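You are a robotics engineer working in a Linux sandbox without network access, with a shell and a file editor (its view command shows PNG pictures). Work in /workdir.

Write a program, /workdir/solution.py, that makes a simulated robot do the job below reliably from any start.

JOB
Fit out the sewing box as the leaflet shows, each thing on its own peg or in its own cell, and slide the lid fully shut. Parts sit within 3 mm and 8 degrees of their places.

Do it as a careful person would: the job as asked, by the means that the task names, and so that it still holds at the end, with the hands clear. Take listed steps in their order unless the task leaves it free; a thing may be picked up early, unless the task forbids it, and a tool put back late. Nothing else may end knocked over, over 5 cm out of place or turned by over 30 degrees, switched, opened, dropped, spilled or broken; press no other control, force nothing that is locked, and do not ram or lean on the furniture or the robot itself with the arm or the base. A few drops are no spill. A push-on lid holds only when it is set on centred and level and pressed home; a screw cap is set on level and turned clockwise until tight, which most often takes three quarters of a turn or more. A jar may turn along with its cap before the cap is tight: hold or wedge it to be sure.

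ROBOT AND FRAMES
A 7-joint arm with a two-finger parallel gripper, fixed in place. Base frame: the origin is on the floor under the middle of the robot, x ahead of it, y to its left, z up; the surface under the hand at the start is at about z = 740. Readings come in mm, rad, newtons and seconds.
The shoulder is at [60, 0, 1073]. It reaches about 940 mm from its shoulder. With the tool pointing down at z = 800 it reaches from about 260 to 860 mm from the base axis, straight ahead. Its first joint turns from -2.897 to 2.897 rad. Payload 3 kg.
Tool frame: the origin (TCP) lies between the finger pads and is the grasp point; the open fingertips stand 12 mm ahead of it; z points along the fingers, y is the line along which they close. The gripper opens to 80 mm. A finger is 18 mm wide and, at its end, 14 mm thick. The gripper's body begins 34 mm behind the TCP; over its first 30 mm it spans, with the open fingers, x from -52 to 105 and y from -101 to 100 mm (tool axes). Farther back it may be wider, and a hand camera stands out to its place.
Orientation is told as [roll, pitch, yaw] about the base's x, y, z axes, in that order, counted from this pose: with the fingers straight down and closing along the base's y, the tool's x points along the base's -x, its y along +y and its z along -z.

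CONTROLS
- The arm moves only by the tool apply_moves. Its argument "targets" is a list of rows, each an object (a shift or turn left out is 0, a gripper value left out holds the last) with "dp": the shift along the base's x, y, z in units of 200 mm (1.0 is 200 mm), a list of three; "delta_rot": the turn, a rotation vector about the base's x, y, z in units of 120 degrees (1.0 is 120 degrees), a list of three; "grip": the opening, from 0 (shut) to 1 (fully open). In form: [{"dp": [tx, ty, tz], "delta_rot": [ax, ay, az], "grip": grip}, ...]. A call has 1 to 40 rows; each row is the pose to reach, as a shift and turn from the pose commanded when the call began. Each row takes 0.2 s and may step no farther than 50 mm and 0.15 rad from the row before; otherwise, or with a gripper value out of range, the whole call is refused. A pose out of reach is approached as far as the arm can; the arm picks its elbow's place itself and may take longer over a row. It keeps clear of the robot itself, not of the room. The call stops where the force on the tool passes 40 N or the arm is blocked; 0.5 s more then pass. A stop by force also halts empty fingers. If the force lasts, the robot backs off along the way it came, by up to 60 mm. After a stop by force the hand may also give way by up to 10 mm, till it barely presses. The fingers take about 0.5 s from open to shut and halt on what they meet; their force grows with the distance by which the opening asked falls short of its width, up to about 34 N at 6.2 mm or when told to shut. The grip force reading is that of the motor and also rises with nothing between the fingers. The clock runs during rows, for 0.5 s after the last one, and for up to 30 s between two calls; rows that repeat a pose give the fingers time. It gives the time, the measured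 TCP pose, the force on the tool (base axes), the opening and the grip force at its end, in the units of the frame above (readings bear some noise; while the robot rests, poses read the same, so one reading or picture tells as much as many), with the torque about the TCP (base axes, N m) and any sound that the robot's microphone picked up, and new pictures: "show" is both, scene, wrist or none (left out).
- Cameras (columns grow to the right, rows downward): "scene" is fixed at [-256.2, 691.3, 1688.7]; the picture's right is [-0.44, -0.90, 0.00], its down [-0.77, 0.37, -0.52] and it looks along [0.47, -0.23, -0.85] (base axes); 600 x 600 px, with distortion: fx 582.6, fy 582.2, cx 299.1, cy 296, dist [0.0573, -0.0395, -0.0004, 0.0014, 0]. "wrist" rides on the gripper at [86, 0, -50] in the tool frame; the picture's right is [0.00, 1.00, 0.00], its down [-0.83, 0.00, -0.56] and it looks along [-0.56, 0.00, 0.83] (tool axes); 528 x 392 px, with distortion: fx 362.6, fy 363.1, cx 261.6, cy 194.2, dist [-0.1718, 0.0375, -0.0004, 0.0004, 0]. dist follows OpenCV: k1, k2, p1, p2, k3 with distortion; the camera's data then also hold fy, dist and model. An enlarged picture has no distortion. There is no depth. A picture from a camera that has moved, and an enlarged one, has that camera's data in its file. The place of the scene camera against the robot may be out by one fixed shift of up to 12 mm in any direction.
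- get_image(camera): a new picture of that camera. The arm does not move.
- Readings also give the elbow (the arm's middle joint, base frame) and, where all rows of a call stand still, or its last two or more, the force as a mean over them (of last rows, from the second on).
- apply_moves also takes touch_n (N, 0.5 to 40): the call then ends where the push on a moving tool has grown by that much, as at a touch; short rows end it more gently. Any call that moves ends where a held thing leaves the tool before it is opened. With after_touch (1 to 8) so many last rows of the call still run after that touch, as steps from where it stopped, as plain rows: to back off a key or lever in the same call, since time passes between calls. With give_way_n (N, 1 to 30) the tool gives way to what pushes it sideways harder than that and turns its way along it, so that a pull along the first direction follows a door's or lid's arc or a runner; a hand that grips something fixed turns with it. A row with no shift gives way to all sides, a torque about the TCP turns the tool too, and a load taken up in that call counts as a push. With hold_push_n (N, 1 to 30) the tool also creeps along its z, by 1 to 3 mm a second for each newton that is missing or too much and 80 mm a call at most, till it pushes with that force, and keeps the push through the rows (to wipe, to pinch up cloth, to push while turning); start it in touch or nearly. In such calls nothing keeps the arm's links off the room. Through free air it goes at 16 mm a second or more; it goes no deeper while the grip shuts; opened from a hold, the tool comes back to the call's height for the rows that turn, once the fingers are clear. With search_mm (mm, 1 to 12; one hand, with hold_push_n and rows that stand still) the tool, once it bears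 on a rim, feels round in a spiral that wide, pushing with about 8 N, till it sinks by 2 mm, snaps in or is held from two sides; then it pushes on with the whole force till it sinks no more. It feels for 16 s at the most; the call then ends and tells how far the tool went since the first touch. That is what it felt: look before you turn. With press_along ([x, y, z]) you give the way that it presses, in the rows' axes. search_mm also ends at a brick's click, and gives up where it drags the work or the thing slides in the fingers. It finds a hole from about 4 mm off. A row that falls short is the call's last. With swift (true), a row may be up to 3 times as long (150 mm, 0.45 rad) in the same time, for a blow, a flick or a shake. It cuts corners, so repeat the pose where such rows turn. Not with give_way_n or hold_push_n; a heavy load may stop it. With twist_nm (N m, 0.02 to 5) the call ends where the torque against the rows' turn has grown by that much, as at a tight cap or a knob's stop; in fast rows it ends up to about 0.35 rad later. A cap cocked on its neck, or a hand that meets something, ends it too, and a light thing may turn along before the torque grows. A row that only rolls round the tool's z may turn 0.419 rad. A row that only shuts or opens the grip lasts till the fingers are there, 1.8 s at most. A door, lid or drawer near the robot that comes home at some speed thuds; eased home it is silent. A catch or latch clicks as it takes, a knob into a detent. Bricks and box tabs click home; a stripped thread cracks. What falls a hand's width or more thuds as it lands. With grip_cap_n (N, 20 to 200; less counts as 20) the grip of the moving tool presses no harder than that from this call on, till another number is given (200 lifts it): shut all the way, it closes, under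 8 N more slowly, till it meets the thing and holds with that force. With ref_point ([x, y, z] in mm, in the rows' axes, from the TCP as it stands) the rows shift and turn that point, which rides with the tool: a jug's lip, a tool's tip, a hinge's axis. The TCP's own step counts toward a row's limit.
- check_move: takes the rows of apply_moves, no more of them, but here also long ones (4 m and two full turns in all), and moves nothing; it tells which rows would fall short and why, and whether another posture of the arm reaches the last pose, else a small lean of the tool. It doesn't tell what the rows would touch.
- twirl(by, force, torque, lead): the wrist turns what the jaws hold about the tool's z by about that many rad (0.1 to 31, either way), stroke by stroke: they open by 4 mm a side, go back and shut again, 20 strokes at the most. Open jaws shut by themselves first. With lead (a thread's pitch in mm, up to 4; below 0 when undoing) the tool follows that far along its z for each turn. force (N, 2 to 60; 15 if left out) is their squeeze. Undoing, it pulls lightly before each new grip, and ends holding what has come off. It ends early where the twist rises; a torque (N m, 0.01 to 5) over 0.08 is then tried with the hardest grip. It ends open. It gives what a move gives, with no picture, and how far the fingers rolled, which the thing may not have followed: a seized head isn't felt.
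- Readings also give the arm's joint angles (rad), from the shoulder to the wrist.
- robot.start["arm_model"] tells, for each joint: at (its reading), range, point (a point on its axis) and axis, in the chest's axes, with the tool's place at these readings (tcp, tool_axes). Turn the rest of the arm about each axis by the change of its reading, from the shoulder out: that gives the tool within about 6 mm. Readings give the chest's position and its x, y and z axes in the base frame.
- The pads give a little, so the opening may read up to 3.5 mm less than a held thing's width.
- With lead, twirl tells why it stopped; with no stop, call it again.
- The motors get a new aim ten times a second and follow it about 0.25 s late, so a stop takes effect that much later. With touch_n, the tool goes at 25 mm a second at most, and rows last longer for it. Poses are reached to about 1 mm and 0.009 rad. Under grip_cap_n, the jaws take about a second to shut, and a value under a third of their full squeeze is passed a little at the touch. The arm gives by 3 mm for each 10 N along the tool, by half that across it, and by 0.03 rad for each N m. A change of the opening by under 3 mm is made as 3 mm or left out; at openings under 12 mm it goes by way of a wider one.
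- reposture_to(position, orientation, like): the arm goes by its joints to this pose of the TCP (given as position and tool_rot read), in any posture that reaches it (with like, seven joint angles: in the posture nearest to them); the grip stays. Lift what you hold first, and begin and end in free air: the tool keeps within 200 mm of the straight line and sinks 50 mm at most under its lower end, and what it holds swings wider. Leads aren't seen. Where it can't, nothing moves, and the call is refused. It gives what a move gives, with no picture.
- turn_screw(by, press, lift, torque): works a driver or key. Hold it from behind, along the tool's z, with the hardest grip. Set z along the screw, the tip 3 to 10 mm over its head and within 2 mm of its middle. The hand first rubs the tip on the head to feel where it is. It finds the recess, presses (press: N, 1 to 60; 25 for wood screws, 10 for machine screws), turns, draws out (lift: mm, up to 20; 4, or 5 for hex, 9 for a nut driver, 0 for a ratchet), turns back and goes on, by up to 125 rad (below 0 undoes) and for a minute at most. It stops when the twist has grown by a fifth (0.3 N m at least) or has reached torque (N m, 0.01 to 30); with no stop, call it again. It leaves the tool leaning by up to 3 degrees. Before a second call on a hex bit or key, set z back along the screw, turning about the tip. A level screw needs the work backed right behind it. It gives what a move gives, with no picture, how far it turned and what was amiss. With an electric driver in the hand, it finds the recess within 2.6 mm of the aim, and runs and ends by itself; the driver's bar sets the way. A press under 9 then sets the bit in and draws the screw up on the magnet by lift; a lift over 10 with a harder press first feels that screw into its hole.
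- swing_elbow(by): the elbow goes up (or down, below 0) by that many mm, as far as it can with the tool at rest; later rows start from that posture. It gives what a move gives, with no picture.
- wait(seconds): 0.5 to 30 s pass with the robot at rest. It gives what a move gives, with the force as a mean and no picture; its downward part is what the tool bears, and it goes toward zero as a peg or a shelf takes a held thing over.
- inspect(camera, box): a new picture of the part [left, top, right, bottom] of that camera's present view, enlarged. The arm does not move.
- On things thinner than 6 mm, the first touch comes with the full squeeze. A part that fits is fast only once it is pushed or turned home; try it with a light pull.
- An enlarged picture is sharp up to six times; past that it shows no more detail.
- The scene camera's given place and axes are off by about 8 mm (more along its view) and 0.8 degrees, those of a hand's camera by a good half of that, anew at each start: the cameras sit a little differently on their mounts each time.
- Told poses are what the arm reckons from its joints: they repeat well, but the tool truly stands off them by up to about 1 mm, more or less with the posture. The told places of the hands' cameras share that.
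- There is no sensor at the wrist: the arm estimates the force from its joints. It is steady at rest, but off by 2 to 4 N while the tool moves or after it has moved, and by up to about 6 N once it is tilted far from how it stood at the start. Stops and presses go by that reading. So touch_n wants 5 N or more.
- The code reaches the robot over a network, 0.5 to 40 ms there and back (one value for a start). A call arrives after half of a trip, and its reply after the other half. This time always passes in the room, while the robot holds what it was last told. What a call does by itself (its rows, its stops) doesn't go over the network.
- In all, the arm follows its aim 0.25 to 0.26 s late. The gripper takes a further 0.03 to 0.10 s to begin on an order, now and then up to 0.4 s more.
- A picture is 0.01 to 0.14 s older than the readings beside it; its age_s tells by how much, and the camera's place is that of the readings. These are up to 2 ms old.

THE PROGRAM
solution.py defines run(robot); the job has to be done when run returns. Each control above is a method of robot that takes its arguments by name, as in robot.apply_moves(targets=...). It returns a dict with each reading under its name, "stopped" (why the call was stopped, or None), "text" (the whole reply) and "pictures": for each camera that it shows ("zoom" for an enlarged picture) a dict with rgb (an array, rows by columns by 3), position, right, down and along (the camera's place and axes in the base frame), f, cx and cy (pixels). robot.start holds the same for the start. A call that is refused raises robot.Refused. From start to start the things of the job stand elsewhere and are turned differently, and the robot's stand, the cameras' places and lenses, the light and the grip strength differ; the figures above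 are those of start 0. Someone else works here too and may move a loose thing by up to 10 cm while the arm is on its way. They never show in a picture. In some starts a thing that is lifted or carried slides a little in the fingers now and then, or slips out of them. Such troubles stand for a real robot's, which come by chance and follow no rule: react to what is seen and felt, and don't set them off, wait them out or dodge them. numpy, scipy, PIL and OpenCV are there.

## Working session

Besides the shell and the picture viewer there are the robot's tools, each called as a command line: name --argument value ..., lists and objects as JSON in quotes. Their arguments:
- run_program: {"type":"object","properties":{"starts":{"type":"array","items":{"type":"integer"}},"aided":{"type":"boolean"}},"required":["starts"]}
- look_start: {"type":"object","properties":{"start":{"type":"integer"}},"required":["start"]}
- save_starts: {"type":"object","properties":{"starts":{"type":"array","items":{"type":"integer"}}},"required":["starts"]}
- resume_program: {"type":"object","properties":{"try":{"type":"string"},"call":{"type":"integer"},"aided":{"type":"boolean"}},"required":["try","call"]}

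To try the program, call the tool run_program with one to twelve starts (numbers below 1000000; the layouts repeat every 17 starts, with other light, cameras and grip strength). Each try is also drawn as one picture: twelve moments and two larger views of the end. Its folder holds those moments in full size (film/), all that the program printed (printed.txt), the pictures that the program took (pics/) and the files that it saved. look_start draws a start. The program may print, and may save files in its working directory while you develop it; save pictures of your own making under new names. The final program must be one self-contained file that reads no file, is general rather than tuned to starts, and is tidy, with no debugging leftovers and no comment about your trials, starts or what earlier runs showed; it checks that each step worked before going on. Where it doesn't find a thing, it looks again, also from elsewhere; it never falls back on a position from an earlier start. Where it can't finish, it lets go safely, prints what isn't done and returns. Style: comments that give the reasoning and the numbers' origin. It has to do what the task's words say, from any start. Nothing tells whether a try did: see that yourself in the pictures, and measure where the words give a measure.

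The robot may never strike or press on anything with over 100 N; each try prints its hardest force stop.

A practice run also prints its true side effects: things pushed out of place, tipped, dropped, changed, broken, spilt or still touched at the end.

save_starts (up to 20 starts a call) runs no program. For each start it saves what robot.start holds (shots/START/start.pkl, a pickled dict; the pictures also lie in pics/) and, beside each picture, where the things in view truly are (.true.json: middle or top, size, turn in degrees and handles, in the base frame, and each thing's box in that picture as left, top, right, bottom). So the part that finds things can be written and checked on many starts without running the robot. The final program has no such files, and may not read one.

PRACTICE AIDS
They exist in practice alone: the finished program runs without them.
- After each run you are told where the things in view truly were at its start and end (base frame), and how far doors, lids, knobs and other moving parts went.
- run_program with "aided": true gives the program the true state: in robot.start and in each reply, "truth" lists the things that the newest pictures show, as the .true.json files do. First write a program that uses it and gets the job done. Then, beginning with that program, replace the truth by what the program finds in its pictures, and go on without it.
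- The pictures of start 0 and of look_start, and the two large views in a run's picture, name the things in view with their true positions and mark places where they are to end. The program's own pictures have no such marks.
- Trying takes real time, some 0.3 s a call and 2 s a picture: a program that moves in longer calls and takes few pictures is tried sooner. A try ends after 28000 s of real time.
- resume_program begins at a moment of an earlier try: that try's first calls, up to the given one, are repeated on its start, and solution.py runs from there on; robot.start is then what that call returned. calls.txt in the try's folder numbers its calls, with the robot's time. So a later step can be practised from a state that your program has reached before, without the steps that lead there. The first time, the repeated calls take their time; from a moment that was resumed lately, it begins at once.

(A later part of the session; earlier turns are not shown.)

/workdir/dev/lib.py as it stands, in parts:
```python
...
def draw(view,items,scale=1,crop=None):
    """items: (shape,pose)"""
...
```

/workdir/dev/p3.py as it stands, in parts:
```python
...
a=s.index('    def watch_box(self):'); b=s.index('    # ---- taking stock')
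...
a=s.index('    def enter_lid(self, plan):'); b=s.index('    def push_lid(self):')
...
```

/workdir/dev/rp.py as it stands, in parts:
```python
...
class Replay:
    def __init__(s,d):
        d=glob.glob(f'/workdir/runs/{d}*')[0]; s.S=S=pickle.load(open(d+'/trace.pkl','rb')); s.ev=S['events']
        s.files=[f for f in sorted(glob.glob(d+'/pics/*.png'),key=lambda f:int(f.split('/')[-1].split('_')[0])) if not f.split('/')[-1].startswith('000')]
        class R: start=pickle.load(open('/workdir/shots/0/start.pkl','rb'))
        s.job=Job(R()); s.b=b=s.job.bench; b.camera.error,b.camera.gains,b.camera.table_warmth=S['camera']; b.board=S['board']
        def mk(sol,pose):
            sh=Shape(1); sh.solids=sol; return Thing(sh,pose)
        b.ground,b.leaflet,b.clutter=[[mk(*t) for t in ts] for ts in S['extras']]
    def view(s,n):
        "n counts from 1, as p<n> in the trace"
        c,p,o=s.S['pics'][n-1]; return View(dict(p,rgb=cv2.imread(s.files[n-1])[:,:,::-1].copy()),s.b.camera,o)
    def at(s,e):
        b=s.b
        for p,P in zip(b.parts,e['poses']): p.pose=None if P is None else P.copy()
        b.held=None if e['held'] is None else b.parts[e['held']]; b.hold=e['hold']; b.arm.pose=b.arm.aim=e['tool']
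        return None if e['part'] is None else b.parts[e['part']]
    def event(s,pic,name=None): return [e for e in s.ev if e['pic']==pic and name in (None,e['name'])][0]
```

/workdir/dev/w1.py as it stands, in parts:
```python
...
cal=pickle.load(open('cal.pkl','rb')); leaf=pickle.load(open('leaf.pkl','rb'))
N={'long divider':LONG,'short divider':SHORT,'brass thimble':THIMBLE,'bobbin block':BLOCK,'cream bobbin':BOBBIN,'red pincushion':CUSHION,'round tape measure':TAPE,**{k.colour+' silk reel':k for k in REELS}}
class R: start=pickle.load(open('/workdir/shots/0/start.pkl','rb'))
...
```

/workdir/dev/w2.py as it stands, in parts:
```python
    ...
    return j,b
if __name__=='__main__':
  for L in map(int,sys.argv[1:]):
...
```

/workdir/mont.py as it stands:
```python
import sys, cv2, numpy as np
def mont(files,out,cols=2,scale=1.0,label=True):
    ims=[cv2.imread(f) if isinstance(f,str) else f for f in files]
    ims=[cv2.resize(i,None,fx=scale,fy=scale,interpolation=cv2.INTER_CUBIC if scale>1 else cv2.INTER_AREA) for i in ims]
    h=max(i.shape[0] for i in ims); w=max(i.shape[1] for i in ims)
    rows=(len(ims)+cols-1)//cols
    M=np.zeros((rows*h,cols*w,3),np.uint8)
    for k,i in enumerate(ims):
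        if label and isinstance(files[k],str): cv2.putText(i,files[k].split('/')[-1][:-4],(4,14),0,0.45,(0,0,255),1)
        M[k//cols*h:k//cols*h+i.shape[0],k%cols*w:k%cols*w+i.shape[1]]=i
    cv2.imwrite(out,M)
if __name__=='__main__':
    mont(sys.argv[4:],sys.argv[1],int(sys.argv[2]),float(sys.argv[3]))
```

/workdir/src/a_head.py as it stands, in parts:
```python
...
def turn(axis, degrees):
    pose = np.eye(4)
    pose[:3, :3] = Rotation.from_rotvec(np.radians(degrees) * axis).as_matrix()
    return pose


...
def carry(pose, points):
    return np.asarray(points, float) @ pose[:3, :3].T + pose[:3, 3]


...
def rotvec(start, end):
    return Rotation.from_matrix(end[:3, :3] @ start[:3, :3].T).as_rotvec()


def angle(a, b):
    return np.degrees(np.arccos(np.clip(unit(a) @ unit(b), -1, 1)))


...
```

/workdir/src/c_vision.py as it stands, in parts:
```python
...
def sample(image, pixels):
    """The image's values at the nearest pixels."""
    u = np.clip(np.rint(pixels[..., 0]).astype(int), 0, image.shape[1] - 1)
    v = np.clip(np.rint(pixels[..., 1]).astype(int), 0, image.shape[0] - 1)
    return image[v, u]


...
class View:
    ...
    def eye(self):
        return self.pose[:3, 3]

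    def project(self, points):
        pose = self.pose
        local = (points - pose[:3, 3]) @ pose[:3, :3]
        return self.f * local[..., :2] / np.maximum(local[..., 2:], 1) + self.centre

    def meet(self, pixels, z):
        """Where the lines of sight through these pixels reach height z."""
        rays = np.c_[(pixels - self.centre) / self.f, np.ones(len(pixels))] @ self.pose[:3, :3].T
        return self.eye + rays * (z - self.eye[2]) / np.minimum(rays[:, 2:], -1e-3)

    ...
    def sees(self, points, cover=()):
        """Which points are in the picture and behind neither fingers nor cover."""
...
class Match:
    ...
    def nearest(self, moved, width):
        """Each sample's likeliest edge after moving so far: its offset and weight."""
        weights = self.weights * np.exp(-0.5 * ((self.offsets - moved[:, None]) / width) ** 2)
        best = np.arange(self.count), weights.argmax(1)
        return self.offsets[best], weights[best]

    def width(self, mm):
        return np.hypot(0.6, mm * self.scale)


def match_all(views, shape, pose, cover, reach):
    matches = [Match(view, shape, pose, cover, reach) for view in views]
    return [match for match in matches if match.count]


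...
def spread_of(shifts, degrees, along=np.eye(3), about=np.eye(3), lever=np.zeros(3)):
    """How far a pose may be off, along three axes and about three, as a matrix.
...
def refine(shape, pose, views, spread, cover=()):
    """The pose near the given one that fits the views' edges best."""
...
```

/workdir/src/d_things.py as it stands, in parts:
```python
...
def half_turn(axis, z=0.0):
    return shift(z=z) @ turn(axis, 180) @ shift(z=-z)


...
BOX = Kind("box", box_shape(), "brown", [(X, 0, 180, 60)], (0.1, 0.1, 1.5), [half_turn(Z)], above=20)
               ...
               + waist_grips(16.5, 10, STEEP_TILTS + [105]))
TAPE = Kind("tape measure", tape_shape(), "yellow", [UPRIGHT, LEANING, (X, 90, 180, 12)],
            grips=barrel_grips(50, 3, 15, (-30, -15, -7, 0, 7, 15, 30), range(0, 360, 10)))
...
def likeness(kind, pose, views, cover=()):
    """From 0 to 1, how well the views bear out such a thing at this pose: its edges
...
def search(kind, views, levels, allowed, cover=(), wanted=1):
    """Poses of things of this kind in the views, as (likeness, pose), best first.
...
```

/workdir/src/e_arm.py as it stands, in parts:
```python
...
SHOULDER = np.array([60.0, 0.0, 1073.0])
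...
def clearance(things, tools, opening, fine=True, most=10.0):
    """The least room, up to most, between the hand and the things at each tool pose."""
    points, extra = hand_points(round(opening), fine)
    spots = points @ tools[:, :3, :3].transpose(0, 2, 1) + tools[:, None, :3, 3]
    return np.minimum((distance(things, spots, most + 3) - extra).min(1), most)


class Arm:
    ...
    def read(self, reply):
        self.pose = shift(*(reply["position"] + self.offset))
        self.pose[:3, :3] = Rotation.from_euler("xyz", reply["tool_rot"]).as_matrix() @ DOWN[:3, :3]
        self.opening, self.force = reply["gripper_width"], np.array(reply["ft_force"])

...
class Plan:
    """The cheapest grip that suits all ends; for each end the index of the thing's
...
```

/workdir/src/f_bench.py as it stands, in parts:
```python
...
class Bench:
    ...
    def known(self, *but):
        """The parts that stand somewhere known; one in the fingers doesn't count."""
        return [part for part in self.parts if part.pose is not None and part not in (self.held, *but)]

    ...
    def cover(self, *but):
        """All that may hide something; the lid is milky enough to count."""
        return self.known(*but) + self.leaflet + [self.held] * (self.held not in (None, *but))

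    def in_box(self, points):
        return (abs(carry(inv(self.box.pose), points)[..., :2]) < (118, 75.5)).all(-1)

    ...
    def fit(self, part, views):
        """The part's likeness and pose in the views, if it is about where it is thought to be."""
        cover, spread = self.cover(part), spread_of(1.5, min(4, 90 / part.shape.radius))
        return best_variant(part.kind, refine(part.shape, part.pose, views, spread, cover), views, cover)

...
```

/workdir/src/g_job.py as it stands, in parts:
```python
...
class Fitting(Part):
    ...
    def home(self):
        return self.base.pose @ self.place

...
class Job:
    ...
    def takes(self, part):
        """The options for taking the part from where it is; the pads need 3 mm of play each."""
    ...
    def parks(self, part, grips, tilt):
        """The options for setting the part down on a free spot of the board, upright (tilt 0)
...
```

```bash
cd /workdir && cat dev/lib.py dev/v2.py; cat src/b_shapes.py
```

```text
import sys,pickle,glob,json,time
sys.path.insert(0,'/workdir'); sys.path.insert(0,'/workdir/meas')
from mont import mont
import numpy as np
np.set_printoptions(suppress=True,precision=2,linewidth=220)
def src(upto='z'):
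    return ''.join(open(f).read() for f in sorted(glob.glob('/workdir/src/*.py')) if f.split('/')[-1][0]<=upto)
def survey(s):
    d=glob.glob(f'/workdir/runs/01[01]_start{s}')[0]
    L=pickle.load(open(d+'/log.pkl','rb')); D={}; n='start'
    for c,p,*r in L:
        if c=='name': n=p
        else: D.setdefault(n,[]).append(p)
    truth,c,yaw=pickle.load(open(d+'/truth.pkl','rb'))
    return D,truth,c,yaw
def draw(view,items,scale=1,crop=None):
    """items: (shape,pose)"""
    import cv2
    from numpy.linalg import inv
    im=view.rgb[:,:,::-1]; o=np.zeros(2)
    if crop is not None:
        c=view.project(np.array(crop[0],float)); h=int(crop[1]*view.scale(np.array(crop[0],float))); o=np.round(c-h)
        im=cv2.getRectSubPix(np.ascontiguousarray(im),(2*h+1,2*h+1),(float(o[0]+h),float(o[1]+h))); scale=crop[2]/(2*h+1)
    im=cv2.resize(im,None,fx=scale,fy=scale,interpolation=cv2.INTER_CUBIC)
    for shape,pose in items:
        P=shape.outline((inv(pose)@np.r_[view.eye,1])[:3])[0]; P=P@pose[:3,:3].T+pose[:3,3]; P=P[view.sees(P)]
        for u in view.project(P)-o:
            cv2.circle(im,tuple(np.round(((u+.5)*scale-.5)*16).astype(int)),8,(0,255,0),-1,cv2.LINE_AA,4)
    return im
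from rp import *
R=Replay('015_start1'); b=R.b
def parts(kind,pose,views,cover):
    edges, inside, outside = [], [], []
    for m in match_all(views, kind.shape, pose, cover, 1.0):
        ways = np.rint(np.angle(m.normals @ [1, 1j]) * 4 / np.pi).astype(int) % 4
        shares = np.bincount(ways)[ways] ** -0.5
        edges.append(m.nearest(np.zeros(m.count), m.width(0.3))[1] * shares / shares.mean())
        mask, core = m.view.mask(kind.colour), carry(pose, kind.core)
        inside.append(sample(mask, m.view.project(core[m.view.sees(core, cover)])) / 255)
        outside.append(1 - sample(mask, m.pixels + m.outward * (2 + m.scale))[m.outward.any(1)] / 255)
    return [(len(x),round(float(x.mean()),2)) for x in map(np.concatenate,(edges,inside,outside))] if edges else None
for e in R.ev:
    if e["name"]=="hold" and e["pic"]>40:
        R.at(e); v=R.view(e['pic']); P=refine(BOX.shape,b.box.pose,[v],spread_of((1,1,.1),(.02,.02,.33)),b.cover(b.box))
        print(e['pic'],b.held.kind.name,parts(BOX,P,[v],b.cover(b.box)),round(likeness(BOX,P,[v],b.cover(b.box)),2),(P-b.box.pose)[:3,3])
e=R.event(98,'track'); R.at(e); v=R.view(98)
im=draw(v,[(b.box.shape,b.box.pose)],1.5); im=(255*(im/255.)**0.6).astype(np.uint8)
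cv2.imwrite('/workdir/v/a.png',im)
# ------------------------------------------------------------------ shapes

class Shape:
    """A thing as bricks and turned bodies, with z = 0 at its foot and z up.

    Edges are kept as samples: point, direction, the normals of the two faces
    that meet there, and whether the edge shows when both faces do.
    """

    def __init__(self, step):
        self.step = step
        self.edges = np.zeros((0, 13))
        self.flanks = np.zeros((0, 5))      # x, y, radius, z, slope on turned bodies
        self.solids = np.zeros((0, 7))      # low corner, high corner, 1 if round

    def line(self, a, b, face, other, sharp=True):
        a, b = np.array(a, float), np.array(b, float)
        count = max(1, round(norm(b - a) / self.step))
        points = a + np.outer((np.arange(count) + 0.5) / count, b - a)
        rest = np.tile(np.r_[unit(b - a), face, other, sharp], (count, 1))
        self.edges = np.vstack([self.edges, np.c_[points, rest]])
        return self

    def ring(self, radius, z, at=(0, 0), face=(0, 1), other=(0, 1), sharp=True):
        """A circle; its faces' normals are given as (outward, upward)."""
        count = max(10, round(2 * np.pi * radius / self.step))
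        t = np.arange(count) * 2 * np.pi / count
        out = np.c_[np.cos(t), np.sin(t), 0 * t]
        samples = np.c_[radius * out + [*at, z], np.cross(Z, out), face[0] * out + face[1] * Z,
                        other[0] * out + other[1] * Z, np.full(count, sharp)]
        self.edges = np.vstack([self.edges, samples])
        return self

    def solid(self, xs, ys, zs, is_round=False):
        spans = np.sort([xs, ys, zs])
        self.solids = np.vstack([self.solids, np.r_[spans[:, 0], spans[:, 1], is_round]])
        return self

    def brick(self, xs, ys, zs):
        spans, axes = np.sort([xs, ys, zs]).astype(float), np.eye(3)
        for i, p, q in itertools.product(range(3), (0, 1), (0, 1)):
            j, k = (i + 1) % 3, (i + 2) % 3
            base = spans[j, p] * axes[j] + spans[k, q] * axes[k]
            self.line(base + spans[i, 0] * axes[i], base + spans[i, 1] * axes[i],
                      (2 * p - 1) * axes[j], (2 * q - 1) * axes[k])
        return self.solid(xs, ys, zs)

    def rib(self, place, foot, top):
        """One side of a groove for a divider; place(across, out, z) tells where it stands."""
        origin = np.array(place(0, 0, 0))
        across, out = place(1, 0, 0) - origin, place(0, 1, 0) - origin
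        section = [(2.85, foot), (6.75, foot), (6.75, top), (4.3, top), (2.85, top - 4)]
        faces = [-Z, across, Z, unit(1.45 * Z - 4 * across), -across]
        for i, (a, z) in enumerate(section):
            b, next_z = section[(i + 1) % 5]
            self.line(place(a, 5, z), place(b, 5, next_z), out, faces[i])
            self.line(place(a, 0, z), place(a, 5, z), faces[i - 1], faces[i], i < 4)
        for a, z in ((2.85, top - 4), (4.3, top)):
            self.solid(*np.c_[place(a, 0, foot), place(6.75, 5, z)])
        return self

    def lathe(self, profile, at=(0, 0), smooth=()):
        """A turned body from (radius, z) points, foot first; smooth ones are no creases."""
        faces = [(0, -1)]
        for (r0, z0), (r1, z1) in itertools.pairwise(profile):
            faces.append(unit([z1 - z0, r0 - r1]))
            if z1 > z0:
                count = max(1, round((z1 - z0) / self.step))
                self.flanks = np.vstack([self.flanks] + [
                    [*at, r0 + t * (r1 - r0), z0 + t * (z1 - z0), (r1 - r0) / (z1 - z0)]
                    for t in (np.arange(count) + 0.5) / count])
                r = min(r0, r1)
                self.solid((at[0] - r, at[0] + r), (at[1] - r, at[1] + r), (z0, z1), True)
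        faces.append((0, 1))
        for i, (radius, z) in enumerate(profile):
            self.ring(radius, z, at, faces[i], faces[i + 1], i not in smooth)
        return self

    @cached_property
    def middle(self):
        return (self.solids[:, :3].min(0) + self.solids[:, 3:6].max(0)) / 2

    @cached_property
    def radius(self):
        return norm(self.solids[:, 3:6].max(0) - self.middle)

    @cached_property
    def core(self):
        """Points well inside, which show the thing's colour from every side."""
        sizes = self.solids[:, 3:6] - self.solids[:, :3]
        picks = RANDOM.choice(len(sizes), 400, p=sizes.prod(1) / sizes.prod(1).sum())
        room = np.maximum(sizes[picks] / 2 - 1.5, 0)
        room[:, :2] *= np.where(self.solids[picks, 6:] > 0, 0.7, 1)
        return self.solids[picks, :3] + sizes[picks] / 2 + room * RANDOM.uniform(-1, 1, (400, 3))

    @cached_property
    def skin(self):
        """About 60 points spread over its surface, for testing the room round it."""
        bricks = [grid(*np.linspace(s[:3], s[3:6], 3).T) for s in self.solids if not s[6]]
        points = np.vstack([self.edges[:, :3], *bricks])
        picks = [points[0]]
        while len(picks) < 60:
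            picks.append(points[norm(points[:, None] - picks, axis=2).min(1).argmax()])
        return np.array(picks)

    def distance(self, points, most):
        """How far each point is from the shape (below 0 inside it), up to most."""
        gaps = np.full(len(points), float(most))
        low, high = self.solids[:, :3] - most, self.solids[:, 3:6] + most
        near = np.nonzero(((points > low.min(0)) & (points < high.max(0))).all(1))[0]
        if not len(near):
            return gaps
        x, y, z = points[near].T
        close = ((low < points[near].max(0)) & (high > points[near].min(0))).all(1)
        for x0, y0, z0, x1, y1, z1, is_round in self.solids[close]:
            a, b, c = np.maximum(x0 - x, x - x1), np.maximum(y0 - y, y - y1), np.maximum(z0 - z, z - z1)
            if is_round:
                a, b = np.hypot(x - (x0 + x1) / 2, y - (y0 + y1) / 2) - (x1 - x0) / 2, -np.inf
            outside = np.sqrt(sum(np.maximum(d, 0) ** 2 for d in (a, b, c)))
            gaps[near] = np.minimum(gaps[near], outside + np.minimum(np.maximum(np.maximum(a, b), c), 0))
        return gaps

    @lru_cache(maxsize=3000)
    def sketch(self, direction):
        """A few samples of the outline from a rounded direction, for a quick search."""
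        points, ways, _ = self.outline(self.middle + 300 * unit(direction))
        few = RANDOM.permutation(len(points))[:int(60 + self.radius)]
        return np.array([points[few], points[few] + 0.1 * ways[few]])

    def spans(self, points, ways, skin):
        """Where each line enters and leaves each solid, shrunk by skin."""
        low, high = self.solids[:, :3] + skin, self.solids[:, 3:6] - skin
        ways = np.where(abs(ways) < 1e-6, 1e-6, ways)
        enter, leave = -np.inf, np.inf
        for i in range(3):
            a = (low[:, i] - points[:, i, None]) / ways[:, i, None]
            b = (high[:, i] - points[:, i, None]) / ways[:, i, None]
            enter, leave = np.maximum(enter, np.minimum(a, b)), np.minimum(leave, np.maximum(a, b))
        turned = self.solids[:, 6] > 0
        if turned.any():
            off = points[:, None, :2] - (low + high)[turned, :2] / 2
            a = (ways[:, :2] ** 2).sum(1)[:, None]
            b = (off * ways[:, None, :2]).sum(2)
            c = (off ** 2).sum(2) - ((high - low)[turned, 0] / 2) ** 2
            root = np.sqrt(np.maximum(b * b - a * c, 0))
            enter[:, turned] = np.maximum(enter[:, turned], (-b - root) / a)
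            leave[:, turned] = np.minimum(leave[:, turned], (-b + root) / a)
        return enter, leave

    def hides(self, points, eye, skin=0.15):
        enter, leave = self.spans(points, unit(eye - points), skin)
        reach = norm(eye - points, axis=1)[:, None]
        return ((leave > enter + 1e-6) & (leave > 0.6) & (enter < reach)).any(1)

    def outline(self, eye):
        """The edges seen from eye: points, directions, and outward normals,
        which are zero except on the outer contour."""
        e = self.edges
        sight = eye - e[:, :3]
        front, other = (e[:, 6:9] * sight).sum(1) > 0, (e[:, 9:12] * sight).sum(1) > 0
        rows = np.c_[e[:, :6], (e[:, 6:9] + e[:, 9:12]) * (front != other)[:, None]]
        rows = [rows[(front != other) | (front & (e[:, 12] > 0))]]
        # A turned body's contour runs where its surface is edge-on to the eye.
        x, y, r, z, slope = self.flanks.T
        cosine = (r + slope * (eye[2] - z)) / (np.hypot(eye[0] - x, eye[1] - y) + 1e-9)
        for side in (-1, 1):
            t = np.arctan2(eye[1] - y, eye[0] - x) + side * np.arccos(np.clip(cosine, -1, 1))
            c, s = np.cos(t), np.sin(t)
            along = unit(np.c_[slope * c, slope * s, np.ones_like(t)])
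            rows.append(np.c_[x + r * c, y + r * s, z, along, c, s, -slope][abs(cosine) < 1])
        rows = np.vstack(rows)
        enter, leave = self.spans(rows[:, :3], unit(eye - rows[:, :3]), 0.15)
        crossed = leave > enter + 1e-6
        rows[crossed.any(1), 6:] = 0
        rows = rows[~(crossed & (leave > 0.6)).any(1)]
        return rows[:, :3], rows[:, 3:6], rows[:, 6:]


# The box's own frame: x toward the open end, y toward the pegs at the back.
FLOOR, SILL, RIM = 6.0, 49.5, 59.0
PEG_XS, PEG_Y, POST_X, POST_SEAT, PEG_TOP = (-84, -42, 0, 42), 43.0, 84.0, 22.0, 33.7
LONG_Y, SHORT_X, CELL_X, CELL_Y, DIVIDER_HEIGHT = 15.0, 37.0, 74.75, -27.5, 34.0
PINS, BLOCK_TOP, PIN_TOP = [(x, y) for y in (19, -19) for x in (-15.5, 15.5)], 17.0, 29.0
KNOB_X, LID_HALF, MOUTH_X, GROOVE_LENGTH = 48.0, 115.5, 118.0, 232.0
TABLE, BOARD_HALF, BOARD_HEIGHT = 740.0, (360.0, 185.0), 9.0
SLOT_XS, SLOT_FLOOR = (-50, 0, 50), 6.0


def box_shape():
    box = Shape(3.0)
    for s in (-1, 1):
        box.line((-118, s * 75.5, RIM), (118, s * 75.5, RIM), Z, s * Y)
        box.line((-110, s * 67.5, RIM), (118, s * 67.5, RIM), Z, -s * Y)
        box.line((-110, s * 67.5, FLOOR), (110, s * 67.5, FLOOR), Z, -s * Y)
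        box.line((s * 110, -67.5, FLOOR), (s * 110, 67.5, FLOOR), Z, -s * X)
        box.line((-118, s * 75.5, 0), (118, s * 75.5, 0), -Z, s * Y)
        box.line((s * 118, -75.5, 0), (s * 118, 75.5, 0), -Z, s * X)
        box.line((118, s * 67.5, RIM), (118, s * 75.5, RIM), Z, X)
        box.line((-114 + s * 4, -67.5, RIM), (-114 + s * 4, 67.5, RIM), Z, s * X)
        box.line((114 + s * 4, -67.5, SILL), (114 + s * 4, 67.5, SILL), Z, s * X)
        box.solid((-118, 118), (s * 67.5, s * 75.5), (0, RIM))
        box.solid((s * 110, s * 118), (-75.5, 75.5), (0, SILL if s > 0 else RIM))
        for t in (-1, 1):
            box.line((t * 118, s * 75.5, 0), (t * 118, s * 75.5, SILL), t * X, s * Y, False)
            box.rib(lambda across, out, z, s=s, t=t: (s * (110 - out), LONG_Y + t * across, z), FLOOR, 39.5)
            box.rib(lambda across, out, z, s=s, t=t: (s * SHORT_X + t * across, out - 67.5, z), FLOOR, 39.5)
    for x in PEG_XS:
        box.lathe([(3, FLOOR), (3, PEG_TOP - 3), (1.8, PEG_TOP)], (x, PEG_Y), smooth=(1,))
    box.lathe([(11, FLOOR), (11, POST_SEAT), (5.5, POST_SEAT), (5.5, 32), (3.5, 36)],
              (POST_X, PEG_Y), smooth=(3,))
    return box.solid((-118, 118), (-75.5, 75.5), (0, FLOOR))


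def spool_shape(flange, thread, height, lip, bore):
    spool = Shape(1.5).lathe([(flange, 0), (flange, lip), (thread, lip), (thread, height - lip),
                              (flange, height - lip), (flange, height)], smooth=(1, 2, 3, 4))
    return spool.ring(bore, height).ring(bore, 0, face=(0, -1), other=(0, -1))


def divider_shape(half, ribs):
    """A 5 mm plate bevelled all round; rib pairs on its -y face open in a funnel at the top."""
    divider, top = Shape(2.5), DIVIDER_HEIGHT
    for s, t in itertools.product((-1, 1), repeat=2):
        z, bevel, corner = top / 2 * (1 + t), unit([0, s * 2.3, t * 0.9]), unit([t, s, 0])
        divider.line((-half, s * 1.6, z), (half, s * 1.6, z), t * Z, bevel)
        divider.line((-half, s * 2.5, z - t * 2.3), (half, s * 2.5, z - t * 2.3), bevel, s * Y)
        divider.line((t * half, s * 1.6, 1), (t * half, s * 1.6, top - 1), t * X, corner, False)
        divider.line((t * (half - 0.9), s * 2.5, 1), (t * (half - 0.9), s * 2.5, top - 1), corner, s * Y, False)
        divider.line((s * half, -1.6, z), (s * half, 1.6, z), t * Z, s * X)
    divider.solid((0.9 - half, half - 0.9), (-2.5, 2.5), (2.3, top - 2.3))
    divider.solid((-half, half), (-1.6, 1.6), (0, top))
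    divider.step = 1.5
    for x, side in itertools.product(ribs, (-1, 1)):
        divider.rib(lambda across, out, z, x=x, side=side: (x + side * across, -2.5 - out, z), 0, top - 0.5)
    return divider


def block_shape():
    block = Shape(2.0).brick((-28, 28), (-33, 33), (0, BLOCK_TOP))
    for pin in PINS:
        block.lathe([(2.6, BLOCK_TOP), (2.6, PIN_TOP - 2), (1.7, PIN_TOP)], pin, smooth=(1,))
    return block


def rack_shape():
    rack = Shape(3.0)
    ends = [-70] + [x + side * 3.4 for x in SLOT_XS for side in (-1, 1)] + [70]
    for xs in zip(ends[::2], ends[1::2]):
        rack.brick(xs, (-22, 22), (0, 18.3))
    return rack.solid((-70, 70), (-22, 22), (0, SLOT_FLOOR))


def lid_shape():
    """The clear plate hardly shows: strip and knob tell its pose."""
    lid = Shape(2.0).brick((107.7, LID_HALF), (-66.3, 66.3), (3, 10))
    lid.solid((-LID_HALF, LID_HALF), (-70.7, 70.7), (0, 3))
    return lid.lathe([(8.7, 3), (8.7, 11.4), (11.9, 11.4), (11.9, 22.1), (11, 23.4)],
                     (KNOB_X, 0), smooth=(1, 4))


def board_shape():
    x, y = BOARD_HALF
    return Shape(1).solid((-x, x), (-y, y), (0, BOARD_HEIGHT))


def thimble_shape():
    thimble = Shape(1.2).lathe([(8.85, 0), (8.85, 3.2), (8.35, 3.2), (7.6, 16), (7, 19), (5, 20.8)],
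                               smooth=(1, 2, 3, 4))
    return thimble.ring(7.3, 0, face=(0, -1), other=(0, -1))


def tape_shape():
    return Shape(2.0).lathe([(22, 0), (25, 3), (25, 15), (22, 18)]).ring(7, 18)


def cushion_shape():
    return Shape(2.0).lathe([(24.8, 0), (24.8, 13.7), (22, 13.7), (24.6, 19), (24.2, 24), (22, 29),
                             (16.5, 33), (8, 35.7)], smooth=(2, 3, 4, 5, 6, 7))
```

```bash
cd /workdir/dev && cat > x1.py <<'E'
from rp import *
R=Replay('016_start16'); b=R.b
ims=[]
for pic in (41,44,47):
    e=R.event(pic,'locate'); p=R.at(e)
    for n in (pic-1,pic):
        v=R.view(n); d=carry(inv(b.box.pose),v.eye)-carry(inv(b.box.pose),p.middle)
        print(n,d, likeness(p.kind,p.home,[v],b.cover(p)), likeness(p.kind,p.pose,[v],b.cover(p)))
        ims.append(draw(v,[(p.shape,p.pose)],crop=(p.middle,60,480)))
im=np.vstack([np.hstack(ims[0::2]),np.hstack(ims[1::2])])
cv2.imwrite('/workdir/v/a.png',im)
E
OMP_NUM_THREADS=1 timeout 300 python3 x1.py
```

```text
40 [ 55.74 -49.59 171.29] 0.26846923199987927 0.3713277573694894
41 [ 62.77  97.46 147.35] 0.33784349347380477 0.4930888230851304
43 [ 55.17 -49.89 169.  ] 0.31981227276543683 0.4132240488449737
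44 [ 61.72  97.8  144.58] 0.27637019758340975 0.5017912127327888
46 [ 65.02 -39.04 159.56] 0.35358368613954533 0.4179640046199612
47 [ 20.91 102.12 135.45] 0.3596873794404501 0.33328921448956406
```

View /workdir/v/a.png

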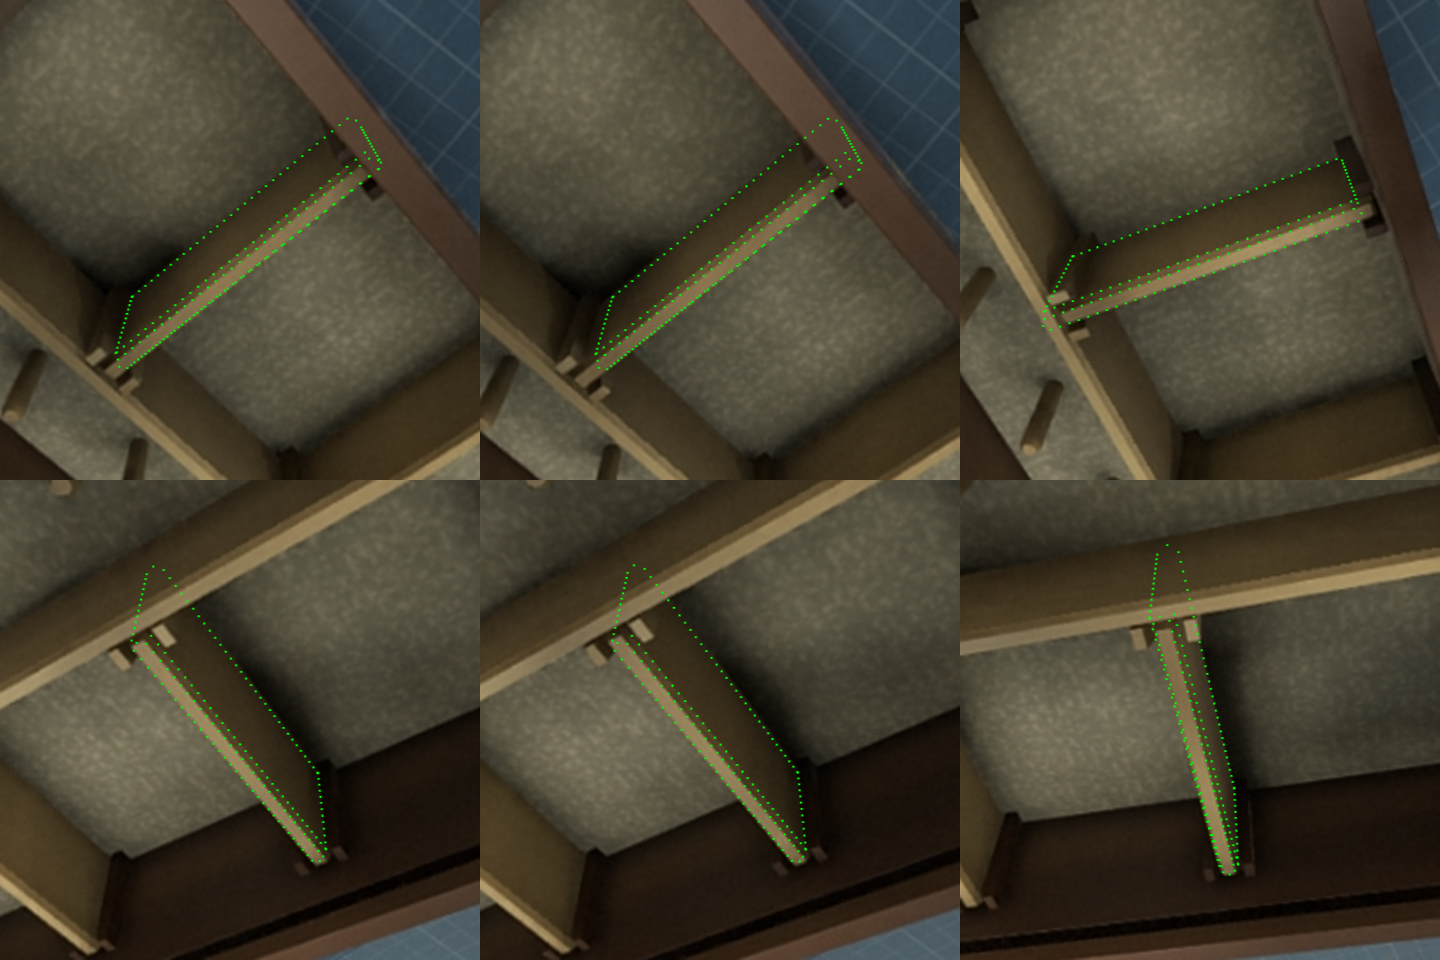

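```bash
cd /workdir/dev && cat > x2.py <<'E'
from rp import *
import re
def parts(kind,pose,views,cover=()):
    edges, inside, outside = [], [], []
    for m in match_all(views, kind.shape, pose, cover, 1.0):
        ways = np.rint(np.angle(m.normals @ [1, 1j]) * 4 / np.pi).astype(int) % 4
        shares = np.bincount(ways)[ways] ** -0.5
        edges.append(m.nearest(np.zeros(m.count), m.width(0.3))[1] * shares / shares.mean())
        mask, core = m.view.mask(kind.colour), carry(pose, kind.core)
        inside.append(sample(mask, m.view.project(core[m.view.sees(core, cover)])) / 255)
        outside.append(1 - sample(mask, m.pixels + m.outward * (2 + m.scale))[m.outward.any(1)] / 255)
    return [round(float(x.mean()),2) for x in map(np.concatenate,(edges,inside,outside))] if edges else None
for d in ['015_start0','015_start1']+[f'016_start{s}' for s in (1,3,6,8,12,16)]:
    R=Replay(d); b=R.b; e=[e for e in R.ev if e['name']=='stock'][0]; R.at(e)
    vs=[R.view(n) for n in range(9,15)]
    P=b.box.pose; Q=P@half_turn(Z)
    L=open(glob.glob(f'/workdir/runs/{d}')[0]+'/trace.txt').read().split('\n')
    sc=[float(re.search(r'fit(0\.\d\d)',l).group(1)) for l in L if 'locate' in l and 'HOME' not in l and re.search(r'fit(0\.\d\d)',l)]
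    print(d,f'{likeness(BOX,P,vs):.2f} {likeness(BOX,Q,vs):.2f}',parts(BOX,P,vs),parts(BOX,Q,vs),'parts median',np.median(sc), 'bright',np.mean([v.rgb.mean() for v in vs]).round(), 'err',b.camera.error[:3,3],np.degrees(rotvec(np.eye(4),b.camera.error)))
E
OMP_NUM_THREADS=1 timeout 300 python3 x2.py
```

```text
015_start0 0.71 0.37 [0.72, 0.94, 0.98] [0.4, 0.91, 0.86] parts median 0.705 bright 126.0 err [-6.85  3.23  4.65] [ 0.62 -0.47  0.02]
015_start1 0.63 0.32 [0.64, 0.97, 0.99] [0.35, 0.94, 0.88] parts median 0.58 bright 116.0 err [ 1.22  2.57 -2.77] [ 0.28 -0.06 -0.03]
016_start1 0.67 0.34 [0.68, 0.93, 0.99] [0.37, 0.89, 0.86] parts median 0.59 bright 113.0 err [ 2.26  1.5  -0.37] [-0.03 -0.3  -0.02]
016_start3 0.67 0.34 [0.68, 0.93, 0.98] [0.37, 0.88, 0.88] parts median 0.565 bright 117.0 err [-5.65 -3.76 -9.14] [-0.35 -0.39  0.5 ]
016_start6 0.67 0.34 [0.67, 0.97, 0.98] [0.37, 0.94, 0.86] parts median 0.5800000000000001 bright 99.0 err [-1.49 -3.65  4.68] [-0.02  0.22  0.56]
016_start8 0.57 0.30 [0.58, 0.94, 0.99] [0.32, 0.9, 0.89] parts median 0.45 bright 106.0 err [ -2.71   0.72 -10.15] [-0.2 -0.3  0.1]
016_start12 0.30 0.33 [0.31, 0.91, 0.94] [0.34, 0.92, 0.97] parts median 0.61 bright 140.0 err [1.08 5.72 1.03] [-0.17  0.6  -0.76]
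016_start16 0.67 0.34 [0.68, 0.93, 0.99] [0.37, 0.89, 0.86] parts median 0.56 bright 113.0 err [ 2.26  1.5  -0.37] [-0.03 -0.3  -0.02]
```

```bash
cd /workdir/dev && sed -i "s#d=glob.glob(f'/workdir/runs/{d}\*')\[0\]#d=f'/workdir/runs/{d}'#" rp.py && cat > x3.py <<'E'
from rp import *
from multiprocessing import Pool
def seated(b,p,views):
    cover=b.cover(p); mm=0.6 if p.guided else 2.5
    pose=refine(p.shape,p.home,views,spread_of((mm,mm,0.4),(0.5,0.5,0.5 if p.guided else 3)),cover)
    return likeness(p.kind,pose,views,cover),pose
def one(d):
    R=Replay(d); b=R.b; out=[]
    for e in R.ev:
        if e['name']!='locate': continue
        p=R.at(e)
        if not hasattr(p,'home') or p.base.pose is None: continue
        key={"bobbin":"cream bobbin","tape measure":"tape"}.get(p.kind.name,p.kind.name.replace(" reel"," silk"))
        def true_off(q):
            key={"bobbin":"cream bobbin","tape measure":"tape"}.get(q.kind.name,q.kind.name.replace(" reel"," silk"))
            return min([norm(carry(q.home,q.shape.middle)-t['centre']) for t in e['truth'] if key in t['name']]+[99])
        if true_off(p)>8: continue
        views=[R.view(e['pic']-1),R.view(e['pic'])]
        if norm(views[0].meet(views[0].centre[None],770)-carry(p.home,p.shape.middle))>60: continue
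        s,P=seated(b,p,views); out.append((p.kind.name,1,s,d,e['pic'],carry(inv(p.home)@P,p.shape.middle)-p.shape.middle))
        for q in R.job.steps:
            if q is not p and q.base.pose is not None and b.in_box(carry(q.home,q.shape.middle)) and true_off(q)>20 and norm(q.home[:2,3]-p.home[:2,3])<75:
                s,P=seated(b,q,views); out.append((q.kind.name,0,s,d,e['pic'],None))
    return out
if __name__=='__main__':
    res=sum(Pool(4).map(one,['015_start0','015_start1']+[f'016_start{s}' for s in (1,3,6,8,12,16)]),[])
    pickle.dump(res,open('x3.pkl','wb'))
    for k in sorted({r[0] for r in res}):
        print(k,'present',' '.join(f"{r[2]*100:.0f}{'*' if 'start8' in r[3] else ''}" for r in sorted(res,key=lambda r:r[2]) if r[0]==k and r[1])[:150])
        print('    absent',' '.join(f"{r[2]*100:.0f}" for r in sorted(res,key=lambda r:-r[2]) if r[0]==k and not r[1])[:60])
E
nproc; OMP_NUM_THREADS=1 timeout 550 python3 x3.py
```

```text
2
bobbin present 18 45 48 48 48 49 49 50 50 50 51 53 53 53 54 54 54 54 55 56 56 56 57 57 57 58 61 61
    absent 8 7 7 6 6 6 6 6 5 5 5 5 5 5 4 4 4 4 4 4 4 4 4 4 4 4 4 4 4 4 
bobbin block present 24* 27* 31 33 34 36 36 37 38
    absent 7 6 6 6 6 6 6 6 6 5 5 5 5 5 5 5 5 5 5 4 4 4 4 4 4 4 4 4 4 4 
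green reel present 45* 52 56 60 62 62 64
    absent 0 0 0 0 0 0 0 0 0 0 0 0 0 0 0 0 0 0
long divider present 35* 47 48 48 48 48 49 52
    absent 
orange reel present 48* 53 53 55 55 62
    absent 2 1 1 1 1 1 1 0 0 0 0 0 0 0 0 0 0 0 0 0 0 0 0 0 0 0 0
pincushion present 42* 44 44 45 48 50 50 52
    absent 0 0 0 0 0 0 0 0 0 0 0 0 0 0 0 0 0 0 0 0 0 0 0 0 0 0 0 0 0 0 
pink reel present 50 51* 52 57 58 60 61 67
    absent 
purple reel present 52* 59 60 60 62 63 63
    absent 0 0 0 0 0 0 0 0 0 0 0 0 0 0 0 0 0 0 0 0 0 0 0 0 0 0 0 0 0 0 
short divider present 31* 34 35 36 36* 36 38 38 38 39 39 40 40 40 40 42 42 42 43 45 49
    absent 8 8 8 8 8 7 7 7 7 7 6 6 5 5 5 5 5 5 5 4 4 4 4 4
tape measure present 55* 56 62 67 67 68 69 69
    absent 0 0 0 0 0 0 0 0 0 0 0 0 0 0 0 0 0 0 0 0 0 0 0 0 0 0 0 0 0 0 
thimble present 34 35* 35 36 37 37 38
    absent 9 7 7 6 6 6 5 5
```

```bash
cd /workdir/dev && cat > x4.py <<'E'
from rp import *
def why(d,name,k=0):
    R=Replay(d); b=R.b; j=R.job
    e=[e for e in R.ev if e['name']=='locate' and b.parts[e['part']].kind.name==name and e['pic']>20][k]; p=R.at(e)
    o=j.takes(p); T=b.leaflet[0].pose@turn(X,30)
    print(d,e['pic'],p.kind.name,'board',carry(inv(b.board),p.middle),'axis',(inv(b.board)@p.pose)[:3,2],'leaflet',carry(inv(T),p.middle),'box',carry(inv(b.box.pose),p.middle),'r',norm((p.middle-SHOULDER)[:2]).round(),'shoulder',carry(inv(b.board),SHOULDER))
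    print('  plan take only',Plan(j.takes(p)).cost,[Plan(j.takes(p),j.parks(p,p.kind.grips,t)).cost for t in (0,90)])
    res=[]
    obs={'ground':b.ground,'leaf':b.leaflet,'clut':b.clutter,'box':[b.box],'other':b.known(p,b.box)}
    for g,G in enumerate(o.grips):
        ok=np.nonzero(np.isfinite(o.plain[g]))[0]
        if len(ok):
            r=clearance(o.obstacles,o.tools[g,ok],G.width+6,False)
            res+=[(r[k],g,ok[k]) for k in np.argsort(-r)[:3]]
    res=[(clearance(o.obstacles,o.tools[g,[k]],o.grips[g].width+6)[0],g,k) for _,g,k in sorted(res,reverse=True)[:60]]
    for r,g,k in sorted(res,reverse=True)[:5]:
        t=o.tools[g,k]; q=inv(b.board)@t
        print(f'   room {r:.1f} g{g} w{o.grips[g].width} gcost {o.grips[g].cost:.1f} plain {o.plain[g,k]:.1f} x {q[:3,0]} z {q[:3,2]}',{n:round(float(clearance(ts,t[None],o.grips[g].width+6)[0]),1) for n,ts in obs.items()})
    return [R.view(e['pic']-1),R.view(e['pic'])],p
if __name__=='__main__':
    ims=[]
    for a in (('016_start16','orange reel'),('016_start16','purple reel'),('016_start6','thimble')):
        vs,p=why(*a); ims.append(np.vstack([draw(v,[(p.shape,p.pose)],crop=(p.middle,70,480)) for v in vs]))
    cv2.imwrite('/workdir/v/a.png',np.hstack(ims))
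E
OMP_NUM_THREADS=1 timeout 550 python3 x4.py
```

```text
016_start16 75 orange reel board [251.48 211.78  13.11] axis [ 0.01  1.   -0.  ] leaflet [208.56 -34.28  13.11] box [218.11 139.79   4.14] r 846.0 shoulder [  92.63 -618.72  334.21]
  plan take only inf [np.float64(inf), np.float64(inf)]
   room 0.1 g97 w34 gcost 6.0 plain 17.0 x [ 0.97 -0.01  0.26] z [ 0.25  0.27 -0.93] {'ground': 1.4, 'leaf': 0.1, 'clut': 10.0, 'box': 10.0, 'other': 10.0}
   room -1.0 g98 w34 gcost 4.0 plain 17.1 x [ 0.97 -0.01  0.26] z [ 0.25  0.27 -0.93] {'ground': -0.5, 'leaf': -1.0, 'clut': 10.0, 'box': 10.0, 'other': 10.0}
   room -1.5 g0 w25.9 gcost 4.9 plain 10.9 x [0.   0.71 0.71] z [ 0.14  0.7  -0.7 ] {'ground': 2.5, 'leaf': 10.0, 'clut': 10.0, 'box': -1.0, 'other': -1.5}
   room -2.0 g0 w25.9 gcost 4.9 plain 13.7 x [0.19 0.71 0.68] z [ 0.09  0.68 -0.73] {'ground': -0.9, 'leaf': 10.0, 'clut': 10.0, 'box': 2.3, 'other': -2.0}
   room -2.2 g1 w25.9 gcost 2.8 plain 10.9 x [0.   0.71 0.71] z [ 0.14  0.7  -0.7 ] {'ground': 2.5, 'leaf': 10.0, 'clut': 10.0, 'box': -1.4, 'other': -2.2}
016_start16 77 purple reel board [288.02 212.65  12.87] axis [-0.05  1.   -0.  ] leaflet [244.62 -28.33  12.87] box [253.42 149.23   3.94] r 854.0 shoulder [  92.63 -618.72  334.21]
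  plan take only inf [np.float64(inf), np.float64(inf)]
   room -3.3 g0 w25.9 gcost 4.9 plain 11.3 x [0.15 0.72 0.68] z [-0.08  0.7  -0.71] {'ground': -0.4, 'leaf': 10.0, 'clut': 10.0, 'box': 10.0, 'other': -3.3}
   room -3.7 g1 w25.9 gcost 2.8 plain 11.4 x [0.15 0.72 0.68] z [-0.08  0.7  -0.71] {'ground': 0.9, 'leaf': 10.0, 'clut': 10.0, 'box': 10.0, 'other': -3.7}
   room -4.1 g0 w25.9 gcost 4.9 plain 14.3 x [0.15 0.72 0.68] z [ 0.06  0.68 -0.73] {'ground': -0.1, 'leaf': 10.0, 'clut': 10.0, 'box': 10.0, 'other': -4.1}
   room -4.5 g1 w25.9 gcost 2.8 plain 14.4 x [0.15 0.72 0.68] z [ 0.06  0.68 -0.73] {'ground': 1.0, 'leaf': 10.0, 'clut': 10.0, 'box': 10.0, 'other': -4.5}
   room -4.7 g2 w25.9 gcost 1.4 plain 11.6 x [0.15 0.72 0.68] z [-0.08  0.7  -0.71] {'ground': 1.7, 'leaf': 10.0, 'clut': 10.0, 'box': 10.0, 'other': -4.7}
016_start6 77 thimble board [373.29 155.55   7.61] axis [ 0.85  0.52 -0.09] leaflet [ 393.59 -136.53    7.61] box [376.43  63.87  -0.94] r 779.0 shoulder [  91.92 -570.64  334.72]
  plan take only inf [np.float64(inf), np.float64(inf)]
   room -0.8 g59 w16.5 gcost 0.0 plain 7.7 x [0.75 0.24 0.62] z [ 0.57  0.24 -0.79] {'ground': -0.8, 'leaf': 10.0, 'clut': 10.0, 'box': 10.0, 'other': 10.0}
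   room -2.5 g58 w16.5 gcost 0.4 plain 7.7 x [0.75 0.24 0.62] z [ 0.57  0.24 -0.79] {'ground': -2.5, 'leaf': 10.0, 'clut': 10.0, 'box': 10.0, 'other': 10.0}
   room -2.5 g135 w16.5 gcost 4.5 plain 3.3 x [0.84 0.51 0.17] z [ 0.07  0.21 -0.98] {'ground': -2.5, 'leaf': 10.0, 'clut': 10.0, 'box': 10.0, 'other': 10.0}
   room -2.5 g132 w16.5 gcost 4.5 plain 3.3 x [-0.84 -0.51 -0.17] z [ 0.07  0.21 -0.98] {'ground': -2.5, 'leaf': 10.0, 'clut': 10.0, 'box': 10.0, 'other': 10.0}
   room -3.8 g135 w16.5 gcost 4.5 plain 5.7 x [0.84 0.51 0.17] z [ 0.22 -0.03 -0.98] {'ground': -3.8, 'leaf': 10.0, 'clut': 10.0, 'box': 10.0, 'other': 10.0}
```

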